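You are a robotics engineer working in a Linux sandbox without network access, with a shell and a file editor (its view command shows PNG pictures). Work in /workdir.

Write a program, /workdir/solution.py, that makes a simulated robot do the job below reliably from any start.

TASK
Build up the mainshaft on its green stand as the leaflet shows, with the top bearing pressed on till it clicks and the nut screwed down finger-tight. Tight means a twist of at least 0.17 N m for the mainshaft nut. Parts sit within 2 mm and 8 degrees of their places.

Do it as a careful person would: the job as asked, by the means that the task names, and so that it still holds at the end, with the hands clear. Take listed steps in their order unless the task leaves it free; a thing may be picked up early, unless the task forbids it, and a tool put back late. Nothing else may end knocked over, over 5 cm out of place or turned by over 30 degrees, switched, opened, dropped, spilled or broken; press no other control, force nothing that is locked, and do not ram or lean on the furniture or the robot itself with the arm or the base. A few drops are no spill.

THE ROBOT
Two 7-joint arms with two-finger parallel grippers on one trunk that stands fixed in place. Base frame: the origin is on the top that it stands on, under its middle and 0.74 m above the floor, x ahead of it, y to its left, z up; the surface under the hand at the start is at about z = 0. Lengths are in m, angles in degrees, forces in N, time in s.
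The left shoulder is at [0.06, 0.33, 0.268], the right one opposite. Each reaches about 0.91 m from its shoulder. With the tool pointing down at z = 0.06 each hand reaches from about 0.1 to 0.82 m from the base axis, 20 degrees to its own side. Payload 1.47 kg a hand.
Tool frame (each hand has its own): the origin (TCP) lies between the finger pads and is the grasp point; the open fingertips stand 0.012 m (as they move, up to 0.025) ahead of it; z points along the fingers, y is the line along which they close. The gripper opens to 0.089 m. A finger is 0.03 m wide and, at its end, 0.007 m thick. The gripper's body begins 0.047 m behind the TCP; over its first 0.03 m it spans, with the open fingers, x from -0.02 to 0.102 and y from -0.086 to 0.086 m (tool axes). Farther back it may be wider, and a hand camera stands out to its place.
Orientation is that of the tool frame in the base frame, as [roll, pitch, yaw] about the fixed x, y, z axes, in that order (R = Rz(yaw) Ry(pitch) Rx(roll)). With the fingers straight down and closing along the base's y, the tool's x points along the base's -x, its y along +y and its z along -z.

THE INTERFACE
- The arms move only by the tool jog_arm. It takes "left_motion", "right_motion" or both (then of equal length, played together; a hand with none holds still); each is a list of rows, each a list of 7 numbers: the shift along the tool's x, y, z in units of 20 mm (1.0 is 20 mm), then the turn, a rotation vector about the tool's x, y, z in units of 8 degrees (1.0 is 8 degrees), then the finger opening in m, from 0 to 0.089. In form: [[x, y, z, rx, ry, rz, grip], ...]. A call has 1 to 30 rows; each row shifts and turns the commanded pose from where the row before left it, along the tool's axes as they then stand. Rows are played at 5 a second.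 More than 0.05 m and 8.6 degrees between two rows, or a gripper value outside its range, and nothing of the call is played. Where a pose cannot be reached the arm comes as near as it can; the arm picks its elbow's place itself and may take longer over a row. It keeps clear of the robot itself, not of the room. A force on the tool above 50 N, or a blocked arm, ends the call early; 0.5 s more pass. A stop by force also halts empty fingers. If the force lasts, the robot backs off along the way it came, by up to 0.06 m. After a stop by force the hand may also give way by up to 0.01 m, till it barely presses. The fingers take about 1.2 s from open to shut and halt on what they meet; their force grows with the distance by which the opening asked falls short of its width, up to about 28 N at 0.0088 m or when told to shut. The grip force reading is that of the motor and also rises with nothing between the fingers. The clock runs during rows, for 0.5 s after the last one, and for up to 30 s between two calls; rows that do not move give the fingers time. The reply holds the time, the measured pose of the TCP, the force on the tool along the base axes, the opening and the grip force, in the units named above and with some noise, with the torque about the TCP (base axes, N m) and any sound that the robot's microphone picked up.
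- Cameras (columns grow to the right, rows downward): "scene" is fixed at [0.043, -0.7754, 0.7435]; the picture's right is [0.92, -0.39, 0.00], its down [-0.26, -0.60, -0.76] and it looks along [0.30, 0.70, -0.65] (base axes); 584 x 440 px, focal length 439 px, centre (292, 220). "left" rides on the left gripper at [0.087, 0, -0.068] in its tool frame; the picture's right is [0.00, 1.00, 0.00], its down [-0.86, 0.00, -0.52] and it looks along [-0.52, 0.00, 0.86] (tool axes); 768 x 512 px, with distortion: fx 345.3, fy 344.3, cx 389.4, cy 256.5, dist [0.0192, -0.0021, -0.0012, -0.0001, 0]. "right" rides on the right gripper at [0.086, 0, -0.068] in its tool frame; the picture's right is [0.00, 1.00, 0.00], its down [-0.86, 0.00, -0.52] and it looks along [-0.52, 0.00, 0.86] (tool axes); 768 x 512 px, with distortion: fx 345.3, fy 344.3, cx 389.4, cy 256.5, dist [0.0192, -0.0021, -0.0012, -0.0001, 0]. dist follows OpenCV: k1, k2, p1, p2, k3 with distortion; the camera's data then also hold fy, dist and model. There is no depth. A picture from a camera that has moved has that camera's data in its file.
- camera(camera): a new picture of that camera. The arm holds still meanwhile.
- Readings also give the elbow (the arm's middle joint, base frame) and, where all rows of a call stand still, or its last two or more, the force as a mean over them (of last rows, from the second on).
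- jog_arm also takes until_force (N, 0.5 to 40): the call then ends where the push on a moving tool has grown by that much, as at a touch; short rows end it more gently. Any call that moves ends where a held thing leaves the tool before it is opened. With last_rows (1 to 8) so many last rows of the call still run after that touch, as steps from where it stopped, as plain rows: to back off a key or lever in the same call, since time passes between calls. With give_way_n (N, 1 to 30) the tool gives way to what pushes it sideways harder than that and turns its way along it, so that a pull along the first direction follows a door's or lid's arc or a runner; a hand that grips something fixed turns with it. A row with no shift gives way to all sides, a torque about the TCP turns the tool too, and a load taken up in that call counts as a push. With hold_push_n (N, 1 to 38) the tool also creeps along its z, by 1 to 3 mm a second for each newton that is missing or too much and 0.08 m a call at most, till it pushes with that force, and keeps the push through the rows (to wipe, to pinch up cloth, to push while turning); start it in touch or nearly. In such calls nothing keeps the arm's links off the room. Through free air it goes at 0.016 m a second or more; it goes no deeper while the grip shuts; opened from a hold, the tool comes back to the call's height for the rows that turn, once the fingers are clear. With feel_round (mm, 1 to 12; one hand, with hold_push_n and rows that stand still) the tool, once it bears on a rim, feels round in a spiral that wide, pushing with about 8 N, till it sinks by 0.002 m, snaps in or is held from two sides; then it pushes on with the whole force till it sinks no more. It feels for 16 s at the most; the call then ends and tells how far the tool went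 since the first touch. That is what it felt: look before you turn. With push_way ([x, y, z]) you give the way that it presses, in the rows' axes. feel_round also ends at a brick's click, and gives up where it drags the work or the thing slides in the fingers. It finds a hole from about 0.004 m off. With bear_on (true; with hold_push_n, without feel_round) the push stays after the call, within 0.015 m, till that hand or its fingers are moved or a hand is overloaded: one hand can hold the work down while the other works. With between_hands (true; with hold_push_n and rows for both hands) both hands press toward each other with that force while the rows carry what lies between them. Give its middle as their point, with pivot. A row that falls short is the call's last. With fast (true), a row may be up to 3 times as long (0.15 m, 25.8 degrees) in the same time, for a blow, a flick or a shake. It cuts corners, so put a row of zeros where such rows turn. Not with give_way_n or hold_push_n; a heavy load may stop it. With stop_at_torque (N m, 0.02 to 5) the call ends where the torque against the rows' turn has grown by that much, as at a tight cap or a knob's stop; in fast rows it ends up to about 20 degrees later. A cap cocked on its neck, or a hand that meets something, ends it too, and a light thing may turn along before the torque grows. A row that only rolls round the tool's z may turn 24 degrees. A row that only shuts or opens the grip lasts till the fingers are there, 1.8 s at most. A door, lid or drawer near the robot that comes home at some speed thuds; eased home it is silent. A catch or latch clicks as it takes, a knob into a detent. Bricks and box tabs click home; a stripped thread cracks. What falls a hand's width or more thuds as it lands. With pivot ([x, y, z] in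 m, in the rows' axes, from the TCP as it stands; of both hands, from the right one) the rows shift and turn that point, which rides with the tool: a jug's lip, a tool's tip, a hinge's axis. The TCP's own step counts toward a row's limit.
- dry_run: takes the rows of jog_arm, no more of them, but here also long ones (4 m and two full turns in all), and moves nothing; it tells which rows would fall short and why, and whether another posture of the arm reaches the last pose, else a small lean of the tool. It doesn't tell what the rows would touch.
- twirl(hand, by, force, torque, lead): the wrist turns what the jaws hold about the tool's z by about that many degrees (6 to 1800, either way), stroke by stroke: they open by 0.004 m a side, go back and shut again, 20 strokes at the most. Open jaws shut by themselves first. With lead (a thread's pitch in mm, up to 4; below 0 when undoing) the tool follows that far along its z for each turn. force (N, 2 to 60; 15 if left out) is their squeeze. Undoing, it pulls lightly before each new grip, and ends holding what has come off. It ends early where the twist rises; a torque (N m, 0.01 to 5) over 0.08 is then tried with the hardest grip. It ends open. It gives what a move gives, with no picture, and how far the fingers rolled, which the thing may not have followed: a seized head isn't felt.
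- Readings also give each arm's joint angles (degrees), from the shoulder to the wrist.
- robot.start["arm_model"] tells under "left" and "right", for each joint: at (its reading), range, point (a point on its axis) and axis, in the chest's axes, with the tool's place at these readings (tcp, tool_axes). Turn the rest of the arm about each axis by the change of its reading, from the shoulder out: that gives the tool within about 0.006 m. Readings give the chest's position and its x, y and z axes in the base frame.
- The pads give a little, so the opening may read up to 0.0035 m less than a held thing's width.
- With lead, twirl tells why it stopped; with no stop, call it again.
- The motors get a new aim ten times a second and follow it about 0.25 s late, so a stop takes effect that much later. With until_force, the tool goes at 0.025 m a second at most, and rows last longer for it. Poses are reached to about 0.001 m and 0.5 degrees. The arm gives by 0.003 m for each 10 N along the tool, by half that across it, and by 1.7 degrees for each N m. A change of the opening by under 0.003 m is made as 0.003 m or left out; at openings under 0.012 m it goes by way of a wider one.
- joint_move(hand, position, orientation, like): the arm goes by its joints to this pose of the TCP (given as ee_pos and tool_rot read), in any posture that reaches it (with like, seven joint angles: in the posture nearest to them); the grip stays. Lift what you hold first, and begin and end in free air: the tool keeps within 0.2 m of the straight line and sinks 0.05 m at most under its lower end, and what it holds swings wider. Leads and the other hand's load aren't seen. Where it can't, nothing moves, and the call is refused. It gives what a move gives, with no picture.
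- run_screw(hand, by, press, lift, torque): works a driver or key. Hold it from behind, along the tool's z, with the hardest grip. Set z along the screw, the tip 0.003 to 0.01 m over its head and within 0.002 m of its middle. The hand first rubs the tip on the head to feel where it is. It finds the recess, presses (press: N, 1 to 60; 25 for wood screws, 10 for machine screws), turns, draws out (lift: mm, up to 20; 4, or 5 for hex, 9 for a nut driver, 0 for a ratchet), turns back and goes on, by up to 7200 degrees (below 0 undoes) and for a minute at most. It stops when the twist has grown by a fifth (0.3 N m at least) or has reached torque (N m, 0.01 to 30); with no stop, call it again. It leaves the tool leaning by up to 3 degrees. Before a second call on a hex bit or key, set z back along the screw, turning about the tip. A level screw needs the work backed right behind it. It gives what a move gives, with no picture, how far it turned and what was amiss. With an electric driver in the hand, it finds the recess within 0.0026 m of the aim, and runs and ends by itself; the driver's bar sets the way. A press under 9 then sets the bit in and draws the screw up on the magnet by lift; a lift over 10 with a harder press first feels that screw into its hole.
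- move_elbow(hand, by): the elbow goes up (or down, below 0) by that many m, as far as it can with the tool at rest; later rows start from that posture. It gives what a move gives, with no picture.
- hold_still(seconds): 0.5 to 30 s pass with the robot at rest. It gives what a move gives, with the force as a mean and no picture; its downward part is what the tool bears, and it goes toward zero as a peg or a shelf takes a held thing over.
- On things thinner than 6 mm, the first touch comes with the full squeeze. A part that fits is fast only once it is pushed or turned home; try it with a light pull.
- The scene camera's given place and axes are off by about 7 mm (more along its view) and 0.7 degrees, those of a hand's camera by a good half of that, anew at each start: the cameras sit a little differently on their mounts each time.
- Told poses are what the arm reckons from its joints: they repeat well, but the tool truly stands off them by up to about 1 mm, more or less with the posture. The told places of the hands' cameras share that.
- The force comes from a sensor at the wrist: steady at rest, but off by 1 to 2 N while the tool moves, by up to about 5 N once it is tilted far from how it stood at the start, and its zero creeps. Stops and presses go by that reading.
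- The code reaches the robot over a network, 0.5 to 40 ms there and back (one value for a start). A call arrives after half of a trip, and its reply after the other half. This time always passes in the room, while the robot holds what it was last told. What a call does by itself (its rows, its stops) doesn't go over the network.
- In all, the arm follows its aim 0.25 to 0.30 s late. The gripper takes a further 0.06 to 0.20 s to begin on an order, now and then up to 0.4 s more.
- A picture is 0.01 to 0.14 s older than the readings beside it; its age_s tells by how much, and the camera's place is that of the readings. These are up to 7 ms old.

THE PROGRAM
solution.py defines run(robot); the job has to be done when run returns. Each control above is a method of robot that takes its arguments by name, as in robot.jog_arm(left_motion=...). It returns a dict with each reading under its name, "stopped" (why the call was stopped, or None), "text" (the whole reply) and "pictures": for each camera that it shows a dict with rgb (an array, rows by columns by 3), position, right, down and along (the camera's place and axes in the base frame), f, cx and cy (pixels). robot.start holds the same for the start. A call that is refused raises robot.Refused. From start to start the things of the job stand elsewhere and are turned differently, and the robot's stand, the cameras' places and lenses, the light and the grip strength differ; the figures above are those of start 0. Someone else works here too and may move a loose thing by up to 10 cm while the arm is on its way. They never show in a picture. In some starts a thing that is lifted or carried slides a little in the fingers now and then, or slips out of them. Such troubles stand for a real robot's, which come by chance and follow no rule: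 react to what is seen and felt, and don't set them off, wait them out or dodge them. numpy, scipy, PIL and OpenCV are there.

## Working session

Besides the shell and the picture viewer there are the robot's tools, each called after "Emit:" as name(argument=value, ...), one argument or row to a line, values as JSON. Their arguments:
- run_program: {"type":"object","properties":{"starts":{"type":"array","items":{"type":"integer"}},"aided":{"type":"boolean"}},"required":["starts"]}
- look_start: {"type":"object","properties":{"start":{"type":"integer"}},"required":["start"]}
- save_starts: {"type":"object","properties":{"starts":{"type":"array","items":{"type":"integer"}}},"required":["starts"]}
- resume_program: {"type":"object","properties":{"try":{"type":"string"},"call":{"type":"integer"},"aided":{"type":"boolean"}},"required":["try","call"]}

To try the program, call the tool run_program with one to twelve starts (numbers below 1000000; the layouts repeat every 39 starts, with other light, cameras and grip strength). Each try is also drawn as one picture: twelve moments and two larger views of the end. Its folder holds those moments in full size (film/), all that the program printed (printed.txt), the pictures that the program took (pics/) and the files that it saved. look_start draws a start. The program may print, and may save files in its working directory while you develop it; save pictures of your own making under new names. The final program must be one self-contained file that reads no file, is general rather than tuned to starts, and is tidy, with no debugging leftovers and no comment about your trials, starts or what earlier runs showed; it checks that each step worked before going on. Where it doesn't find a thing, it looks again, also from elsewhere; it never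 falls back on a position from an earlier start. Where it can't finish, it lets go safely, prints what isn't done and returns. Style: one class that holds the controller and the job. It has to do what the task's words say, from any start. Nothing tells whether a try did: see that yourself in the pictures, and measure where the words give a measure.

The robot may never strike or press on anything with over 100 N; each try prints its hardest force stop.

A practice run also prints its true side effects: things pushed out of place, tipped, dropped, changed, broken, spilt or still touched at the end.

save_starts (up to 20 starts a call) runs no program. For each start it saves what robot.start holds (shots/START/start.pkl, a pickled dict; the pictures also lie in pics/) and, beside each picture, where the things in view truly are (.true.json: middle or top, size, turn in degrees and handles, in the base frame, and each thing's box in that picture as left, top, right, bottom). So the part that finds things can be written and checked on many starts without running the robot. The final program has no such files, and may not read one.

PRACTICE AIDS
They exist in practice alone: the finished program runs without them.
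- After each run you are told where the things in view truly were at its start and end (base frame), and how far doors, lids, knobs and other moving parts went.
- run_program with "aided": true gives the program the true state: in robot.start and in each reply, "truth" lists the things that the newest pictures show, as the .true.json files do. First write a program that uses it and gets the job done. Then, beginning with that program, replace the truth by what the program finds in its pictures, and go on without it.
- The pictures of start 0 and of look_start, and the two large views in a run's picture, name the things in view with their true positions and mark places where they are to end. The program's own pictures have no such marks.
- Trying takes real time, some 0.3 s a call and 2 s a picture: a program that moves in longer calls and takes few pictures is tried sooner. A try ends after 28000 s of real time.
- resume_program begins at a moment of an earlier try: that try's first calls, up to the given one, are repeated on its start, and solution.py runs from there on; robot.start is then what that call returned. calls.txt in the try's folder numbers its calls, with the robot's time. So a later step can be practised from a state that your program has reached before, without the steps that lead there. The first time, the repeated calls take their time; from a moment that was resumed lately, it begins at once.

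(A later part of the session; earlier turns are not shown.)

```bash
cd /workdir; sed -n 1,270p src/e_job*
```

```text
    # ------------------------------------------------------------ handling parts

    def way_in(self, plan):
        """The posture at which a plan is entered: its start, or one farther back where that is close by the stand."""
        hand, backs = plan.hand, plan.back + np.arange(0, 0.16, 0.03)
        places, axes = plan.place + backs[:, None] * plan.way, np.tile(plan.axes, (len(backs), 1, 1))
        balls, radii = self.hand_balls(hand, places, axes, self.arms[hand].opening)
        room = np.minimum((self.post_distance(balls, self.stand_posts()) - radii).min(axis=1), 0.02)
        q, valid = self.solve(hand, places, axes, np.tile(plan.hover, (len(backs), 1)))
        best = np.argmax(room - np.cumsum(~valid | (self.clearance(hand, q, plan.opening) < 0.003)))
        return q[best] if best else plan.hover

    def go_to(self, plans, purpose):
        """Takes a hand to the start of the first of these plans that works, and returns that plan."""
        tried = []
        for plan in plans:
            hand = plan.hand
            if len(tried) < 12 and all(old.hand != hand or np.abs(plan.hover - old.hover).max() > 25
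                                       or abs(plan.axes[2, 0] - old.axes[2, 0]) > 0.1 for old in tried):
                tried.append(plan)
                other, entry = HANDS[hand == "left"], self.way_in(plan)
                there = (self.arms[other].held is not None or self.park(other)) and self.travel(hand, entry)
                self.arms[hand].way_out = None
                self.check_hold(hand)
                if there and self.can_follow(hand, self.rows(hand, plan.place, plan.axes, plan.opening, 0.01)):
                    self.arms[hand].way_out = self.arms[hand].aim
                    if entry is not plan.hover:
                        print("far entry", entry.round())  # DEBUG
                        opening = plan.opening if self.arms[hand].held is None else None
                        self.move(hand, opening=opening)
                        self.move(hand, plan.place + plan.back * plan.way, plan.axes, stride=0.02)
                    return plan
                print("no way", there, hand, plan.hover.round())  # DEBUG
        raise RuntimeError(f"no way was found to {purpose}")

    def withdraw(self, hand):
        """Takes the hand straight back to where it came in from."""
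        arm = self.arms[hand]
        if arm.way_out is not None:
            self.move(hand, arm.way_out[0], stride=0.025)
            arm.way_out = None

    def holds(self, hand):
        """Whether the fingers are shut on something as wide as the held part."""
        width = KINDS[self.arms[hand].held.kind].width
        return self.state[hand + "_grasp_force"] > 10 and abs(self.state[hand + "_gripper_width"] - width) < 0.0045

    def check_hold(self, hand):
        held = self.arms[hand].held
        if held is not None and not self.holds(hand):
            raise RuntimeError(f"the {KINDS[held.kind].name} slipped out of the fingers")

    def let_go(self, hand, spare=0.012):
        arm = self.arms[hand]
        self.move(hand, opening=KINDS[arm.held.kind].width + spare)
        arm.held = None

    def approach(self, plan, part):
        """Closes in on a part under the camera's eye; returns the grasp, or None where the plan no longer fits."""
        kind = KINDS[part.kind]
        for back, doubts in ((0.035, (0.002, 0.004, 0.006, 0.009, 0.009)), (0.012, (0.001, 0.002, 0.004))):
            before = part.centre
            self.sight(plan.hand, part, doubts)
            pose = self.grasp_pose(part, plan.yaw, plan.pitch, plan.spare)
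            if (pose is None or np.linalg.norm(part.centre - before) > 1.2 * doubts[-1] + 0.001
                    or np.linalg.norm(pose.place - plan.place) > 0.008 or np.abs(pose.axes - plan.axes).max() > 0.15):
                return None
            above = pose.place + (back + kind.height - kind.hold) * plan.way
            if not self.move(plan.hand, above, pose.axes, plan.opening, stride=0.025):
                return None
        return pose

    def close_on(self, hand, part, pose):
        """Feels its way down round the part and shuts the fingers; tells whether they hold it."""
        kind, arm = KINDS[part.kind], self.arms[hand]
        growth = self.tip_reach(kind.width) - self.tip_reach(arm.opening)
        flat = self.thin(part) and self.supports(part)[1] > -0.003
        if not self.move(hand, pose.place - flat * (growth + 0.004) * UP, stride=0.01, until_force=5):
            self.report("touch %.1f" % (1000 * (arm.aim[0][2] - pose.place[2])), hand)  # DEBUG
            if self.pose(hand)[0][2] > pose.place[2] + 0.004:
                return False
            self.move(hand, arm.aim[0] + (growth + 0.0005) * UP)
        self.move(hand, opening=kind.width - 0.012)
        place, axes = self.pose(hand)
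        axis = self.unit(axes.T @ part.axis * (1, 0, 1))
        flipped = axis[2] > 0.36 * axis[0]
        arm.held = Record(kind=UPTURNED.get(part.kind, part.kind) if flipped else part.kind,
                          centre=axes.T @ (part.centre - place) * (1, 0, 1),
                          axis=-axis if flipped else axis, mark=axes.T @ part.mark)
        self.report("closed", hand)  # DEBUG
        return self.holds(hand)

    def take(self, part):
        """Picks a part up from the bench; returns the hand that holds it."""
        name, missed = KINDS[part.kind].name, []
        for _ in range(5):
            plans = self.grasp_plans(part) or self.make_room(part)
            plans.sort(key=lambda plan: plan.cost + sum(abs(plan.axes[:, 1] @ way) > 0.95 for way in missed))
            plan = self.go_to(plans, "the " + name)
            hand, arm = plan.hand, self.arms[plan.hand]
            print("plan", hand, plan.yaw, plan.pitch, plan.spare, round(plan.cost, 2), plan.hover.round())  # DEBUG
            pose = self.approach(plan, part)
            if (pose and self.close_on(hand, part, pose)
                    and self.move(hand, arm.aim[0] + 0.02 * plan.way, stride=0.01) and self.holds(hand)):
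                self.parts = [other for other in self.parts if other is not part]
                self.withdraw(hand)
                self.check_hold(hand)
                return hand
            if arm.held is not None:
                print(f"The grip on the {name} did not hold.")
                self.move(hand, pose.place, stride=0.01, until_force=3)
                self.let_go(hand, plan.spare)
            missed += [pose.axes[:, 1]] if pose else []
            self.withdraw(hand)
        self.refuted.append((part.kind, part.centre))
        raise RuntimeError(f"the {name} could not be picked up")

    def make_room(self, part):
        """Moves a part's nearest neighbours away till the fingers can get at it; returns the ways to take it."""
        def gap(other):
            widths = KINDS[part.kind].width + KINDS[other.kind].width
            return np.linalg.norm((other.centre - part.centre)[:2]) - widths / 2

        for other in sorted(self.parts, key=gap):
            if other is not part and gap(other) < 0.03 and self.grasp_plans(other):
                self.put_down(self.take(other))
                if plans := self.grasp_plans(part):
                    return plans
        self.refuted.append((part.kind, part.centre))
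        return []

    def put_down(self, hand):
        """Stands the held part on a bare place from which it can be taken to the shaft."""
        arm, held = self.arms[hand], self.arms[hand].held
        kind = KINDS[held.kind]
        pitch = np.degrees(np.arctan2(-held.axis[0], -held.axis[2]))
        spots = self.bare[self.post_distance(self.bare, self.part_posts()) > 0.035]
        detour = (np.linalg.norm((spots - arm.aim[0])[:, :2], axis=1)
                  + 2 * np.abs(np.linalg.norm(spots[:, :2] - self.stand, axis=1) - 0.2))
        for spot in spots[np.argsort(detour)]:
            part = Record(kind=held.kind, centre=np.r_[spot[:2], self.ground_height(spot[None])[0] + kind.height / 2],
                          axis=UP, mark=AHEAD, score=1.0)
            poses = [Record(place=part.centre + 0.008 * UP - axes @ held.centre, axes=axes, cost=0.0)
                     for axes in (self.down(yaw, np.clip(pitch, -60, 22)) for yaw in range(0, 360, 20))]
            self.free_ahead = 0.0
            plans = self.reach_plans(hand, poses, kind.width + 0.012, wrists=(0, -70, 70), way=UP)
            if plans and plans[0].cost < 1.5 and any(plan.pitch == 0 and plan.cost < 1.2
                                                     for plan in self.grasp_plans(part)
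                                                     if self.arms[plan.hand].over_shaft):
                break
        else:
            raise RuntimeError(f"there is no room to put the {kind.name} down")
        plan = self.go_to(plans, f"put the {kind.name} down")
        self.move(hand, plan.place + 0.015 * UP, plan.axes, stride=0.02)
        self.move(hand, plan.place - 0.014 * UP, stride=0.002, until_force=3)
        self.report("put down pitch %.0f" % pitch, hand)  # DEBUG
        self.move(hand, arm.aim[0] + 0.001 * UP)
        flat = arm.aim[1] @ (0, 1, 0)
        part.mark = self.unit(np.cross(flat, UP))
        self.let_go(hand)
        self.withdraw(hand)
        self.parts.append(part)

    def turn_over(self, giver):
        """Passes the held part to the other hand, which takes it crosswise from its other side; returns that hand."""
        taker, held = HANDS[giver == "left"], self.arms[giver].held
        name, way = self.upright(held.kind), self.arms[taker].side * LEFT
        kind, lay, middle = KINDS[name], self.swing(UP, way), np.array([0.3, 0.0, 0.42])
        search = dict(swivels=(0, -30, 30), wrists=(-90, 90))
        poses = [Record(place=middle + lay @ pose.place, axes=lay @ pose.axes, cost=0.0)
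                 for pose in self.level_poses(held, np.zeros(3), range(0, 360, 30))]
        offer = self.go_to(self.reach_plans(giver, poses, kind.width, back=0.0, way=way, **search),
                           f"turn the {kind.name} over")
        across, spare = np.cross(way, offer.axes[:, 1]), 0.026
        place = middle + (kind.height / 2 - kind.hold - self.tip_reach(kind.width)) * way
        poses = [Record(place=place, axes=np.c_[np.cross(y, way), y, way], cost=0.0) for y in (across, -across)]
        plan = self.go_to(self.reach_plans(taker, poses, WIDE, back=0.13, way=-way, **search),
                          f"take the {kind.name} over")
        self.check_hold(giver)
        self.move(taker, place - 0.04 * way, opening=kind.width + spare)
        self.move(taker, place, stride=0.01, until_force=5)
        self.report("at handover", taker)  # DEBUG
        self.move(taker, opening=kind.width - 0.012)
        self.report("handed", taker)  # DEBUG
        self.arms[taker].held = Record(kind=name, centre=plan.axes.T @ (middle - self.pose(taker)[0]) * (1, 0, 1),
                                       axis=-UP, mark=LEFT)
        if not self.holds(taker):
            self.let_go(taker, spare)
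            self.withdraw(taker)
            raise RuntimeError(f"the {kind.name} could not be turned over")
        self.let_go(giver, spare)
        self.withdraw(taker)
        self.check_hold(taker)
        return taker

    # ------------------------------------------------------------ work at the shaft

    def on_shaft(self, hand, underside, axes=None):
        """Where the TCP stands when the held part is on the shaft with its underside at this height."""
        arm = self.arms[hand]
        axes = arm.aim[1] if axes is None else axes
        return np.r_[arm.shaft, underside + KINDS[arm.held.kind].height / 2] - axes @ arm.held.centre

    def underside(self, hand):
        """The height of the held part's underside."""
        place, axes = self.pose(hand)
        held = self.arms[hand].held
        return (place + axes @ held.centre)[2] - KINDS[held.kind].height / 2

    @staticmethod
    def deepest(held, seat):
        """The lowest height to which the palm lets a held part's underside go down the shaft."""
        lean, slope, depth = -held.axis[0], -held.axis[2], held.centre[2] + PALM
        if depth * lean - (0.02 + held.centre[0]) * slope > 0.016:
            return seat - 0.002
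        room = min((depth - 0.008 * abs(lean)) / slope - 0.004, 0.07)
        return max(seat - 0.002, SHAFT_TOP - room - KINDS[held.kind].height / 2)

    def hang_over_shaft(self, hand, seat):
        """Brings the held part over the shaft, level and centred; tells whether its hold allows that."""
        arm, held = self.arms[hand], self.arms[hand].held
        for _ in range(3):
            low = self.deepest(held, seat) + KINDS[held.kind].height / 2
            plans = self.shaft_plans(hand, held, low) if arm.over_shaft and -0.92 < held.axis[0] < 0.53 else []
            if not plans:
                return False
            self.go_to(plans, "the shaft")
            centre, axis = held.centre, held.axis
            self.measure_held(hand)
            if np.linalg.norm(held.centre - centre) < 0.005 and self.angle(held.axis, axis) < 5:
                break
        axes = self.swing(arm.aim[1] @ held.axis, UP) @ arm.aim[1]
        self.move_exactly(hand, self.on_shaft(hand, SHAFT_TOP + 0.004, axes), axes)
        self.check_hold(hand)
        return True

    def centre_by_touch(self, hand):
        """Touches the shaft's thread with four sides of the held part's bore, and takes the middle."""
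        arm, held = self.arms[hand], self.arms[hand].held
        play = min(ring[0] for ring in SHAPES[held.kind][0]) / 1000 - 0.008 - 0.0015 * (held.kind in SPLINED)
        if play < 0.002:
            return True
        if not self.move(hand, self.on_shaft(hand, 0.191), stride=0.005, until_force=4):
            return False
        across = arm.aim[1][:, 1]
        for way in (np.cross(across, UP), across):
            middle, touches = self.on_shaft(hand, 0.191), []
            for side in (way, -way):
                self.move(hand, middle + max(play - 0.003, 0) * side, stride=0.01)
                if self.move(hand, middle + (play + 0.005) * side, stride=0.0008, until_force=2.5):
                    return False
                self.check_hold(hand)
                touches.append((self.pose(hand)[0] - middle) @ way)
                self.report("gauge %.2f" % (touches[-1] * 1000), hand)  # DEBUG
            print("    GAUGE %s %s shift %.2f play %.2f/%.2f" % (held.kind, hand, 500 * sum(touches), 500 * (touches[0] - touches[1]), play * 1000))  # DEBUG
            arm.shaft = arm.shaft + 0.4 * np.mean(touches) * way[:2]
            held.centre = held.centre - 0.6 * np.mean(touches) * (arm.aim[1].T @ way)
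        self.move(hand, self.on_shaft(hand, 0.191), stride=0.01)
        return True

    def lower(self, hand, seat):
        """Lowers the held part as far as the palm allows, or till it touches; tells whether it is past all steps."""
        held = self.arms[hand].held
        deepest = self.deepest(held, seat)
        self.move(hand, self.on_shaft(hand, deepest), stride=0.0025, until_force=4)
        self.report(f"lower {deepest*1000:.1f} -> {self.underside(hand)*1000:.1f}", hand)  # DEBUG
        self.check_hold(hand)
        if deepest < 0.12:
            return self.underside(hand) < seat + 0.0045
```

```bash
cd /workdir; sed -n 270,510p src/e_job*
```

```text
            return self.underside(hand) < seat + 0.0045
        slack = 0.009 if held.kind == "washer" else 0.004
        return self.underside(hand) < max(CATCHES.get(held.kind, seat), SPLINE_TOP - 0.012) + slack

    def mesh_splines(self, hand, seat):
        """Feels at three angles how deep the part sinks on the pointed splines, and turns it to the gaps."""
        first, heights, gap = self.arms[hand].aim[1], [self.underside(hand)], 0.0
        for attempt, twist in enumerate((20, -20, 0, 3, -3)):
            if attempt == 2:
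                gap = np.degrees(np.angle(-np.array(heights) @ np.exp(2j * np.pi * np.array([0, 1, -1]) / 3))) / 6
            self.move(hand, self.on_shaft(hand, SPLINE_TOP + 0.004))
            axes = self.turn(UP, gap + twist) @ first
            self.move_exactly(hand, self.on_shaft(hand, SPLINE_TOP + 0.004, axes), axes)
            if self.lower(hand, seat):
                return True
            heights.append(self.underside(hand))
        return False

    def feel_in(self, hand, seat):
        """Lets the held part feel for the shaft's middle where it has caught on a step."""
        arm, height = self.arms[hand], self.underside(hand)
        self.push(hand, 4, 3, feel_round=3, push_way=(arm.aim[1].T @ -UP).tolist())
        self.report(f"felt -> {self.underside(hand)*1000:.1f}", hand)  # DEBUG
        self.check_hold(hand)
        if self.underside(hand) < height - 0.002:
            arm.held.centre += arm.aim[1].T @ ((self.on_shaft(hand, 0) - arm.aim[0]) * (1, 1, 0))
        return self.lower(hand, seat)

    def lead_down(self, hand, seat):
        """Leads the held part from over the shaft past its steps; tells whether it got there."""
        name, self.sounds = self.arms[hand].held.kind, ""
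        if not self.centre_by_touch(hand):
            return False
        if seat <= SPLINE_TOP:
            self.move_exactly(hand, self.on_shaft(hand, 0.19 if name == "bearing" else SPLINE_TOP + 0.003))
        self.peek(hand)  # DEBUG
        through = self.lower(hand, seat)
        for _ in range(2):
            if not through and name in SPLINED and self.underside(hand) < SPLINE_TOP + 0.005:
                through = self.mesh_splines(hand, seat)
            if not through:
                through = self.feel_in(hand, seat)
        if through and SHAPES[name][0][0][0] > 15:
            self.move_exactly(hand, self.on_shaft(hand, self.underside(hand)))
            self.peek(hand)  # DEBUG
        return through

    def slip_on(self, hand, seat):
        """Slips the held part onto the shaft, or else puts it down for a better hold."""
        if self.arms[hand].held.kind in UPTURNED.values():
            hand = self.turn_over(hand)
        for _ in range(3):
            if not self.hang_over_shaft(hand, seat):
                break
            if self.lead_down(hand, seat):
                self.on_the_shaft = True
                self.let_go(hand)
                self.withdraw(hand)
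                return
            self.withdraw(hand)
        self.put_down(hand)

    def hand_at_shaft(self, opening):
        """Brings an empty hand over the shaft with its fingers straight down, and returns it."""
        hands = sorted((hand for hand in HANDS if self.arms[hand].over_shaft), key=self.parked)
        plan = self.go_to([plan for hand in hands for plan in self.shaft_plans(hand, EMPTY, 0.185)[:20]], "the shaft")
        self.move_exactly(plan.hand, np.r_[self.arms[plan.hand].shaft, SHAFT_TOP + 0.035], plan.axes)
        self.move(plan.hand, opening=opening)
        return plan.hand

    def take_off(self, part):
        """Takes hold of a part that has stuck on the shaft and lifts it off; returns the hand, or None.

        Deep down the hand has to lean, so that the palm passes the shaft; it can then lead the part to its seat.
        """
        kind, done = KINDS[part.kind], STEPS[:len(STEPS) - len(self.needed)]
        floor = max([STEPS[0][1]] + [seat + top / 1000 for name, seat in done for _, outer, _, top in SHAPES[name][0]
                                     if outer / 1000 > kind.width / 2 - 0.0015])
        depth = min(kind.height / 2 + 0.003, 0.007)
        corner = np.r_[part.centre[:2], max(part.centre[2] - depth, floor + 0.0015)]
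        opening, poses = min(kind.width + 0.026, WIDE), []
        for yaw in range(0, 360, 15):
            for pitch in (0, 41, 47, 53):
                axes = self.down(yaw, pitch)
                lean = self.angle(part.axis, -axes[:, 2])
                if lean < 64:
                    place = corner - axes @ (0.014 * (pitch > 0), 0, self.tip_reach(kind.width))
                    cost = (pitch > 0) * (0.5 + abs(lean - 45) / 20) + 6 * abs(axes[:, 1] @ part.axis)
                    poses.append(Record(place=place, axes=axes, cost=cost))
        back = SHAFT_TOP + 0.03 - part.centre[2] + kind.height / 2
        plans = [plan for hand in HANDS if self.arms[hand].over_shaft
                 for plan in self.reach_plans(hand, poses, opening, part, (0, -30, 30), (0, -70, 70), back, way=UP)]
        plan = self.go_to(sorted(plans, key=lambda plan: plan.cost), f"the {kind.name} on the shaft")
        hand, arm = plan.hand, self.arms[plan.hand]
        print("take off", hand, (plan.axes.T @ part.axis).round(2), plan.axes[2, 0].round(2), round(plan.cost, 2), plan.hover.round())  # DEBUG
        self.move(hand, opening=opening)
        if (self.close_on(hand, part, plan)
                and self.move(hand, arm.way_out[0], stride=0.005, until_force=12) and self.holds(hand)):
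            self.on_the_shaft = False
            return hand
        if arm.held is not None:
            self.let_go(hand)
        self.withdraw(hand)
        return None

    def press_bearing(self):
        """Presses the bearing with both fingertips; tells whether it has clicked home."""
        hand = self.hand_at_shaft(0.023)
        arm = self.arms[hand]
        top = CATCHES["bearing"] + KINDS["bearing"].height + self.tip_reach(arm.opening)
        self.move(hand, np.r_[arm.shaft, top - 0.008], stride=0.005, until_force=5)
        self.report("on bearing", hand)  # DEBUG
        on_bearing = self.pose(hand)[0][2] < top + 0.004
        for force in (26, 33):
            if on_bearing and "snap" not in self.sounds:
                self.push(hand, force, 15)
                self.report("pressed", hand)  # DEBUG
        for _ in range(2):
            self.move(hand, arm.aim[0] + 0.008 * UP)
        self.withdraw(hand)
        return "snap" in self.sounds

    def tighten_nut(self, nut):
        """Screws the nut down; tells whether it has come tight."""
        kind = KINDS["nut"]
        hand = self.hand_at_shaft(kind.width + 0.014)
        arm = self.arms[hand]
        height = np.clip(nut.centre[2] - kind.height / 2, STEPS[-1][1], CATCHES["nut"]) + kind.hold
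        self.move(hand, np.r_[arm.shaft, height + self.tip_reach(kind.width)], stride=0.01, until_force=5)
        tight = False
        for _ in range(5):
            self.note(self.robot.twirl(hand=hand, by=1080, lead=NUT_PITCH, torque=NUT_TORQUE, force=20))
            self.report("twirl", hand)  # DEBUG
            tight = "torque" in (self.state["stopped"] or "")
            arm.aim = self.pose(hand)
            self.move(hand, opening=kind.width + 0.014)
            axes = self.chain(hand, np.r_[self.joints(hand)[:6], 0])[3][0]
            if tight or not self.move(hand, np.r_[arm.shaft, arm.aim[0][2]], self.swing(axes[:, 2], -UP) @ axes):
                break
        self.withdraw(hand)
        return tight

    def see_home(self, name, seat):
        """Makes sure that the part on the shaft has got to its seat; else takes it off and tries anew.

        A bearing that slides down to its seat but will not click there is upside down.
        """
        part = self.find_on_shaft(name, seat)
        seated = home = self.sits(part, CATCHES.get(name, seat))
        if seated and name in CATCHES:
            home = self.press_bearing() if name == "bearing" else self.tighten_nut(part)
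            part = self.find_on_shaft(name, seat)
            if home and not self.sits(part, seat):
                raise RuntimeError(f"the {KINDS[name].name} is not down on its seat")
        if home:
            self.last_look = part.views
            return True
        print(f"The {KINDS[name].name} does not sit right and is taken off again.")
        hand = self.take_off(part)
        if hand is not None:
            self.slip_on(self.turn_over(hand) if seated and name == "bearing" else hand, seat)
        return False

    # ------------------------------------------------------------------- the job

    def fetch(self, name):
        """Picks up a part of this kind; returns the hand that holds it."""
        found = [part for part in self.parts if self.upright(part.kind) == name]
        if not found:
            raise RuntimeError(f"the {KINDS[name].name} was not found")
        return self.take(max(found, key=lambda part: part.score))

    def clear_stand(self):
        """Moves away parts that lie so near the shaft that the stack would hang over them."""
        for part in list(self.parts):
            if np.linalg.norm(part.centre[:2] - self.stand) < 0.075:
                self.put_down(self.take(part))

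    def do_step(self, name, seat):
        """Does one step of the leaflet, taking it up again where an earlier attempt broke off."""
        if self.on_the_shaft is None:
            self.on_the_shaft = self.has_landed(name, seat)
        if not self.surveyed and not self.on_the_shaft:
            self.survey()
        if not self.stack_top and not self.on_the_shaft:
            self.last_look = self.shaft_views()
            self.clear_stand()
        for _ in range(6):
            if not self.on_the_shaft:
                self.slip_on(self.fetch(name), seat)
            if self.on_the_shaft and self.see_home(name, seat):
                self.stack_top, self.on_the_shaft = max(self.stack_top, seat + KINDS[name].height), False
                self.needed.remove(name)
                return
        raise RuntimeError(f"the {KINDS[name].name} does not go onto its seat")

    def recover(self):
        """Frees both hands safely after a mishap."""
        for hand, arm in self.arms.items():
            arm.aim = self.pose(hand)
            if arm.held is not None:
                aside = np.linalg.norm(arm.aim[0][:2] - self.stand)
                if self.holds(hand) and (aside > 0.03 or self.underside(hand) > SHAFT_TOP - 0.003):
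                    self.withdraw(hand)
                    with suppress(*self.failures):
                        self.put_down(hand)
            if arm.held is not None:
                if np.linalg.norm(self.pose(hand)[0][:2] - self.stand) < 0.06:
                    self.on_the_shaft = None
                elif self.holds(hand):
                    arm.way_out = arm.aim
                    self.move(hand, arm.aim[0] * (1, 1, 0), stride=0.01, until_force=3)
                self.let_go(hand)
            self.withdraw(hand)
        self.surveyed = False

    def build(self):
        """Goes through the leaflet's steps and folds the arms away."""
        while self.needed and self.mishaps < 7:
            name, seat = STEPS[-len(self.needed)]
            print("==", name, self.state["time"])  # DEBUG
            try:
                self.do_step(name, seat)
                self.mishaps = 0
            except self.failures as why:
                if not isinstance(why, RuntimeError): print(__import__("traceback").format_exc())  # DEBUG
                print(f"Mishap: {why}.")
                self.mishaps += 1
                self.recover()
        for hand in HANDS:
            self.park(hand)
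        if self.needed:
            print("Not done: " + ", ".join(KINDS[name].name for name in self.needed) + ".")
        else:
            print("The mainshaft is built up, with the bearing pressed home and the nut tight.")


def run(robot):
    MainshaftBuilder(robot).build()
```

View /workdir/m.png

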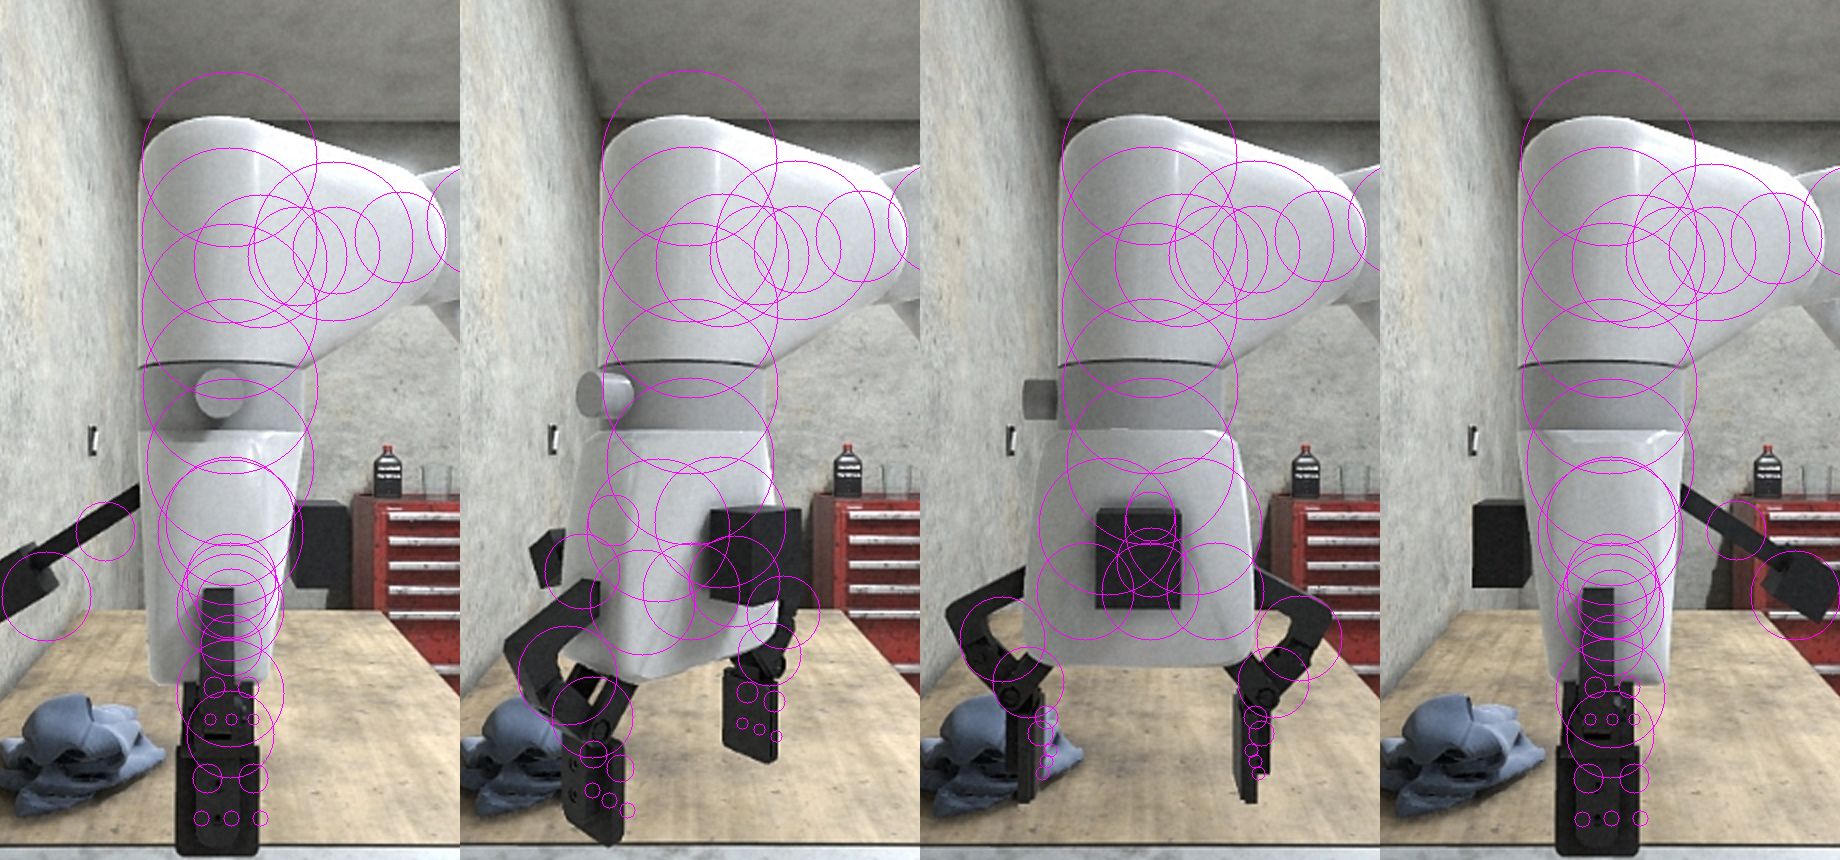

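```bash
cd /workdir; cat dev/ed.py; grep -n "0.15" src/c4_find.py; cat /tmp/e.py; cat dev/ck.py; sed -n 1,80p dev/mk.py
```

```text
def sub(f,a,b):
    f='/workdir/src/'+f+'.py'; s=open(f).read(); assert s.count(a)==1,(f,a,s.count(a)); open(f,'w').write(s.replace(a,b))
def between(f,a,b,new):
    f='/workdir/src/'+f+'.py'; s=open(f).read(); i=s.index(a); j=s.index(b,i); open(f,'w').write(s[:i]+new+s[j:])
63:        peaks = ((votes == cv2.dilate(votes, np.ones((11, 11)))) & (votes > 0.15) & (self.body_distance(points) > 0.002)
126:            for lean, doubt, step in ((20, 0.15, 60), (45, 0.15, 45), (90, 0.03, 30))[:2 + (name not in TOPPLING)]:
172:        return part.score + 0.5 * min(votes, 0.7) - doubt - 0.15 * (odd + refuted)
361:        return bool(np.min(changes, axis=0).max() > 0.15)
import sys; sys.path.insert(0,'/workdir/dev')
from ck import *
from show import sheet
np.set_printoptions(suppress=True,precision=2,linewidth=200)
C=[(1001,0,'yellow',(-104.9,219.2)),(1001,2,'washer',(-165,-2.8)),(1010,2,'washer',(-144,-311)),(1023,0,'washer',(-92,-55)),(1023,1,'nut',(28,56.8)),(1028,0,'needle',(-234.7,-334)),(1033,2,'washer',(-21.9,88))]
def get(n,k,kind,rel):
    b=drop_state('048_start%d'%n,k); P=b.stand+np.array(rel)/1000
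    return b,min([p for p in b.parts if p.kind==kind],key=lambda p:np.linalg.norm(p.centre[:2]-P))
if __name__=='__main__':
  ims=[];labs=[]
  for c in C:
    b,p=get(*c); ims+=crop(b,p.centre,1,210,0.08,[p]); labs.append('%d/%d %s'%c[:3])
    pl=b.grasp_plans(p); W=KINDS[p.kind].width
    poses=[b.grasp_pose(p,y,pi,0.007) for y in range(0,360,15) for pi in ((-50,-42,-58,0,15,-15) if b.lies(p) else (0,8,15,-15,-28,-40,-55,-48,-62,-70,25,35))]
    poses=list({(round(q.yaw)%360,q.pitch):q for q in poses if q}.values())
    why={}
    for q in poses:
        way=b.unit(UP-q.axes[:,2]); r=[]
        balls,rad=b.hand_balls('left',q.place+np.array([0,.015,.04,.08])[:,None]*way,np.tile(q.axes,(4,1,1)),W+.007)
        for nm,g in (('stand',b.post_distance(balls,b.stand_posts())),('body',b.body_distance(balls)),('parts',b.post_distance(balls,b.part_posts(p))),('ground',np.where(rad>.01,balls[...,2]-BOARD,1))):
            gg=(g-rad).min(axis=0)
            if gg.min()<0.002: r.append(nm+('F' if gg.argmin()>=12 else 'B'))
        why['+'.join(r) or 'free']=why.get('+'.join(r) or 'free',0)+1
    print(c[:3],(p.centre*1000).round(),p.axis,'plans',len(pl),[(q.hand,round(q.yaw),q.pitch,q.spare,round(float(q.cost),1)) for q in pl[:1]],'poses',len(poses),why)
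  sheet(ims,7,labels=labs)
import glob
from offline import *
import builtins,__main__
__main__.Refused=Fake.Refused
def state(run,ck=None,survey=-1):
    s=int(run.split('start')[-1]); b=builder(s)
    d=pickle.load(open(sorted(glob.glob(f'/workdir/runs/{run}/ck_*{ck or ""}*.pkl'))[-1],'rb')); d.pop('failures',None)
    vars(b).update(d)
    b.arms={h:Record(**dict(a,held=a['held'] and Record(**a['held']))) for h,a in d['arms'].items()}; b.parts=[Record(**p) for p in d['parts']]; b.boards=[Record(**p) for p in d['boards']]
    L=pickle.load(open(f'/workdir/runs/{run}/log.pkl','rb'))
    b.views=[Record(**v) for v in L['surveys'][survey]['views']] if L['surveys'] else []
    return b
def lay(kind,centre,yaw):
    a=np.array([np.cos(np.radians(yaw)),np.sin(np.radians(yaw)),0])
    return Record(kind=kind,centre=np.array(centre,float),axis=a,mark=np.cross(UP,a),score=1)
def drop_state(run,rnd):
    """state after round rnd's survey"""
    s=int(run.split('start')[-1]); b=builder(s)
    d=pickle.load(open(glob.glob(f'/workdir/runs/{run}/ck_*round{rnd}.pkl')[0],'rb')); d.pop('failures',None)
    vars(b).update(d)
    b.arms={h:Record(**dict(a,held=a['held'] and Record(**a['held']))) for h,a in d['arms'].items()}; b.parts=[Record(**p) for p in d['parts']]; b.boards=[Record(**p) for p in d['boards']]
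    S=pickle.load(open(f'/workdir/runs/{run}/sv{rnd+1}.pkl','rb')); b.views=[Record(**v) for v in S['views']]; b.truth=[t for t in S['truth'] if t[1][2]>-0.01]
    b.refuted=[]; b.start_no=s
    return b
def first_survey(run):
    S=pickle.load(open(f'/workdir/runs/{run}/sv0.pkl','rb'))
    return [Record(**v) for v in S['views']],[Record(**p) for p in S['parts']],S['truth']
def cases(pat='047_*'):
    return [(r.split('/')[-1],k) for r in sorted(glob.glob('/workdir/runs/'+pat)) for k in range(3) if glob.glob(f'{r}/ck_*round{k}.pkl')]
def crop(b,P,n=2,size=170,R=0.06,parts=()):
    out=[]
    for p in b.best_patches(b.views,np.array(P),0.042,n):
        v=p.view; c=b.project(v,np.array(P)); r=R*p.scale; k=size/(2*r)
        im=cv2.warpAffine(v.rgb,np.array([[k,0,size/2-k*c[0]],[0,k,size/2-k*c[1]]]),(size,size),flags=cv2.INTER_CUBIC)
        for part in parts:
            ax=b.axes_of(part); Q=b.outline(part.kind,(v.eye-part.centre)@ax,b.lies(part))[0]
            for q in b.project(v,part.centre+Q@ax.T): cv2.circle(im,tuple(np.round((q-c)*k+size/2).astype(int).tolist()),0,(255,0,255),1)
        out.append(im)
    return out
def prime(b,run):
    V,P,_=first_survey(run); b.first_look=Record(views=V,parts=P)
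import sys,os,re
src=''.join(open(f'/workdir/src/{f}').read() for f in sorted(os.listdir('/workdir/src')) if f.endswith('.py'))
if sys.argv[1]=='final':
    src=''.join(l for l in src.splitlines(True) if '# DEBUG' not in l)
else:
    src=src.replace('\ndef run(robot)','\ndef plain_run(robot)')+open(f'/workdir/dev/{sys.argv[1]}.py').read()
compile(src,'solution.py','exec')
open('/workdir/solution.py','w').write(src); print(len(src.splitlines()),'lines')
```

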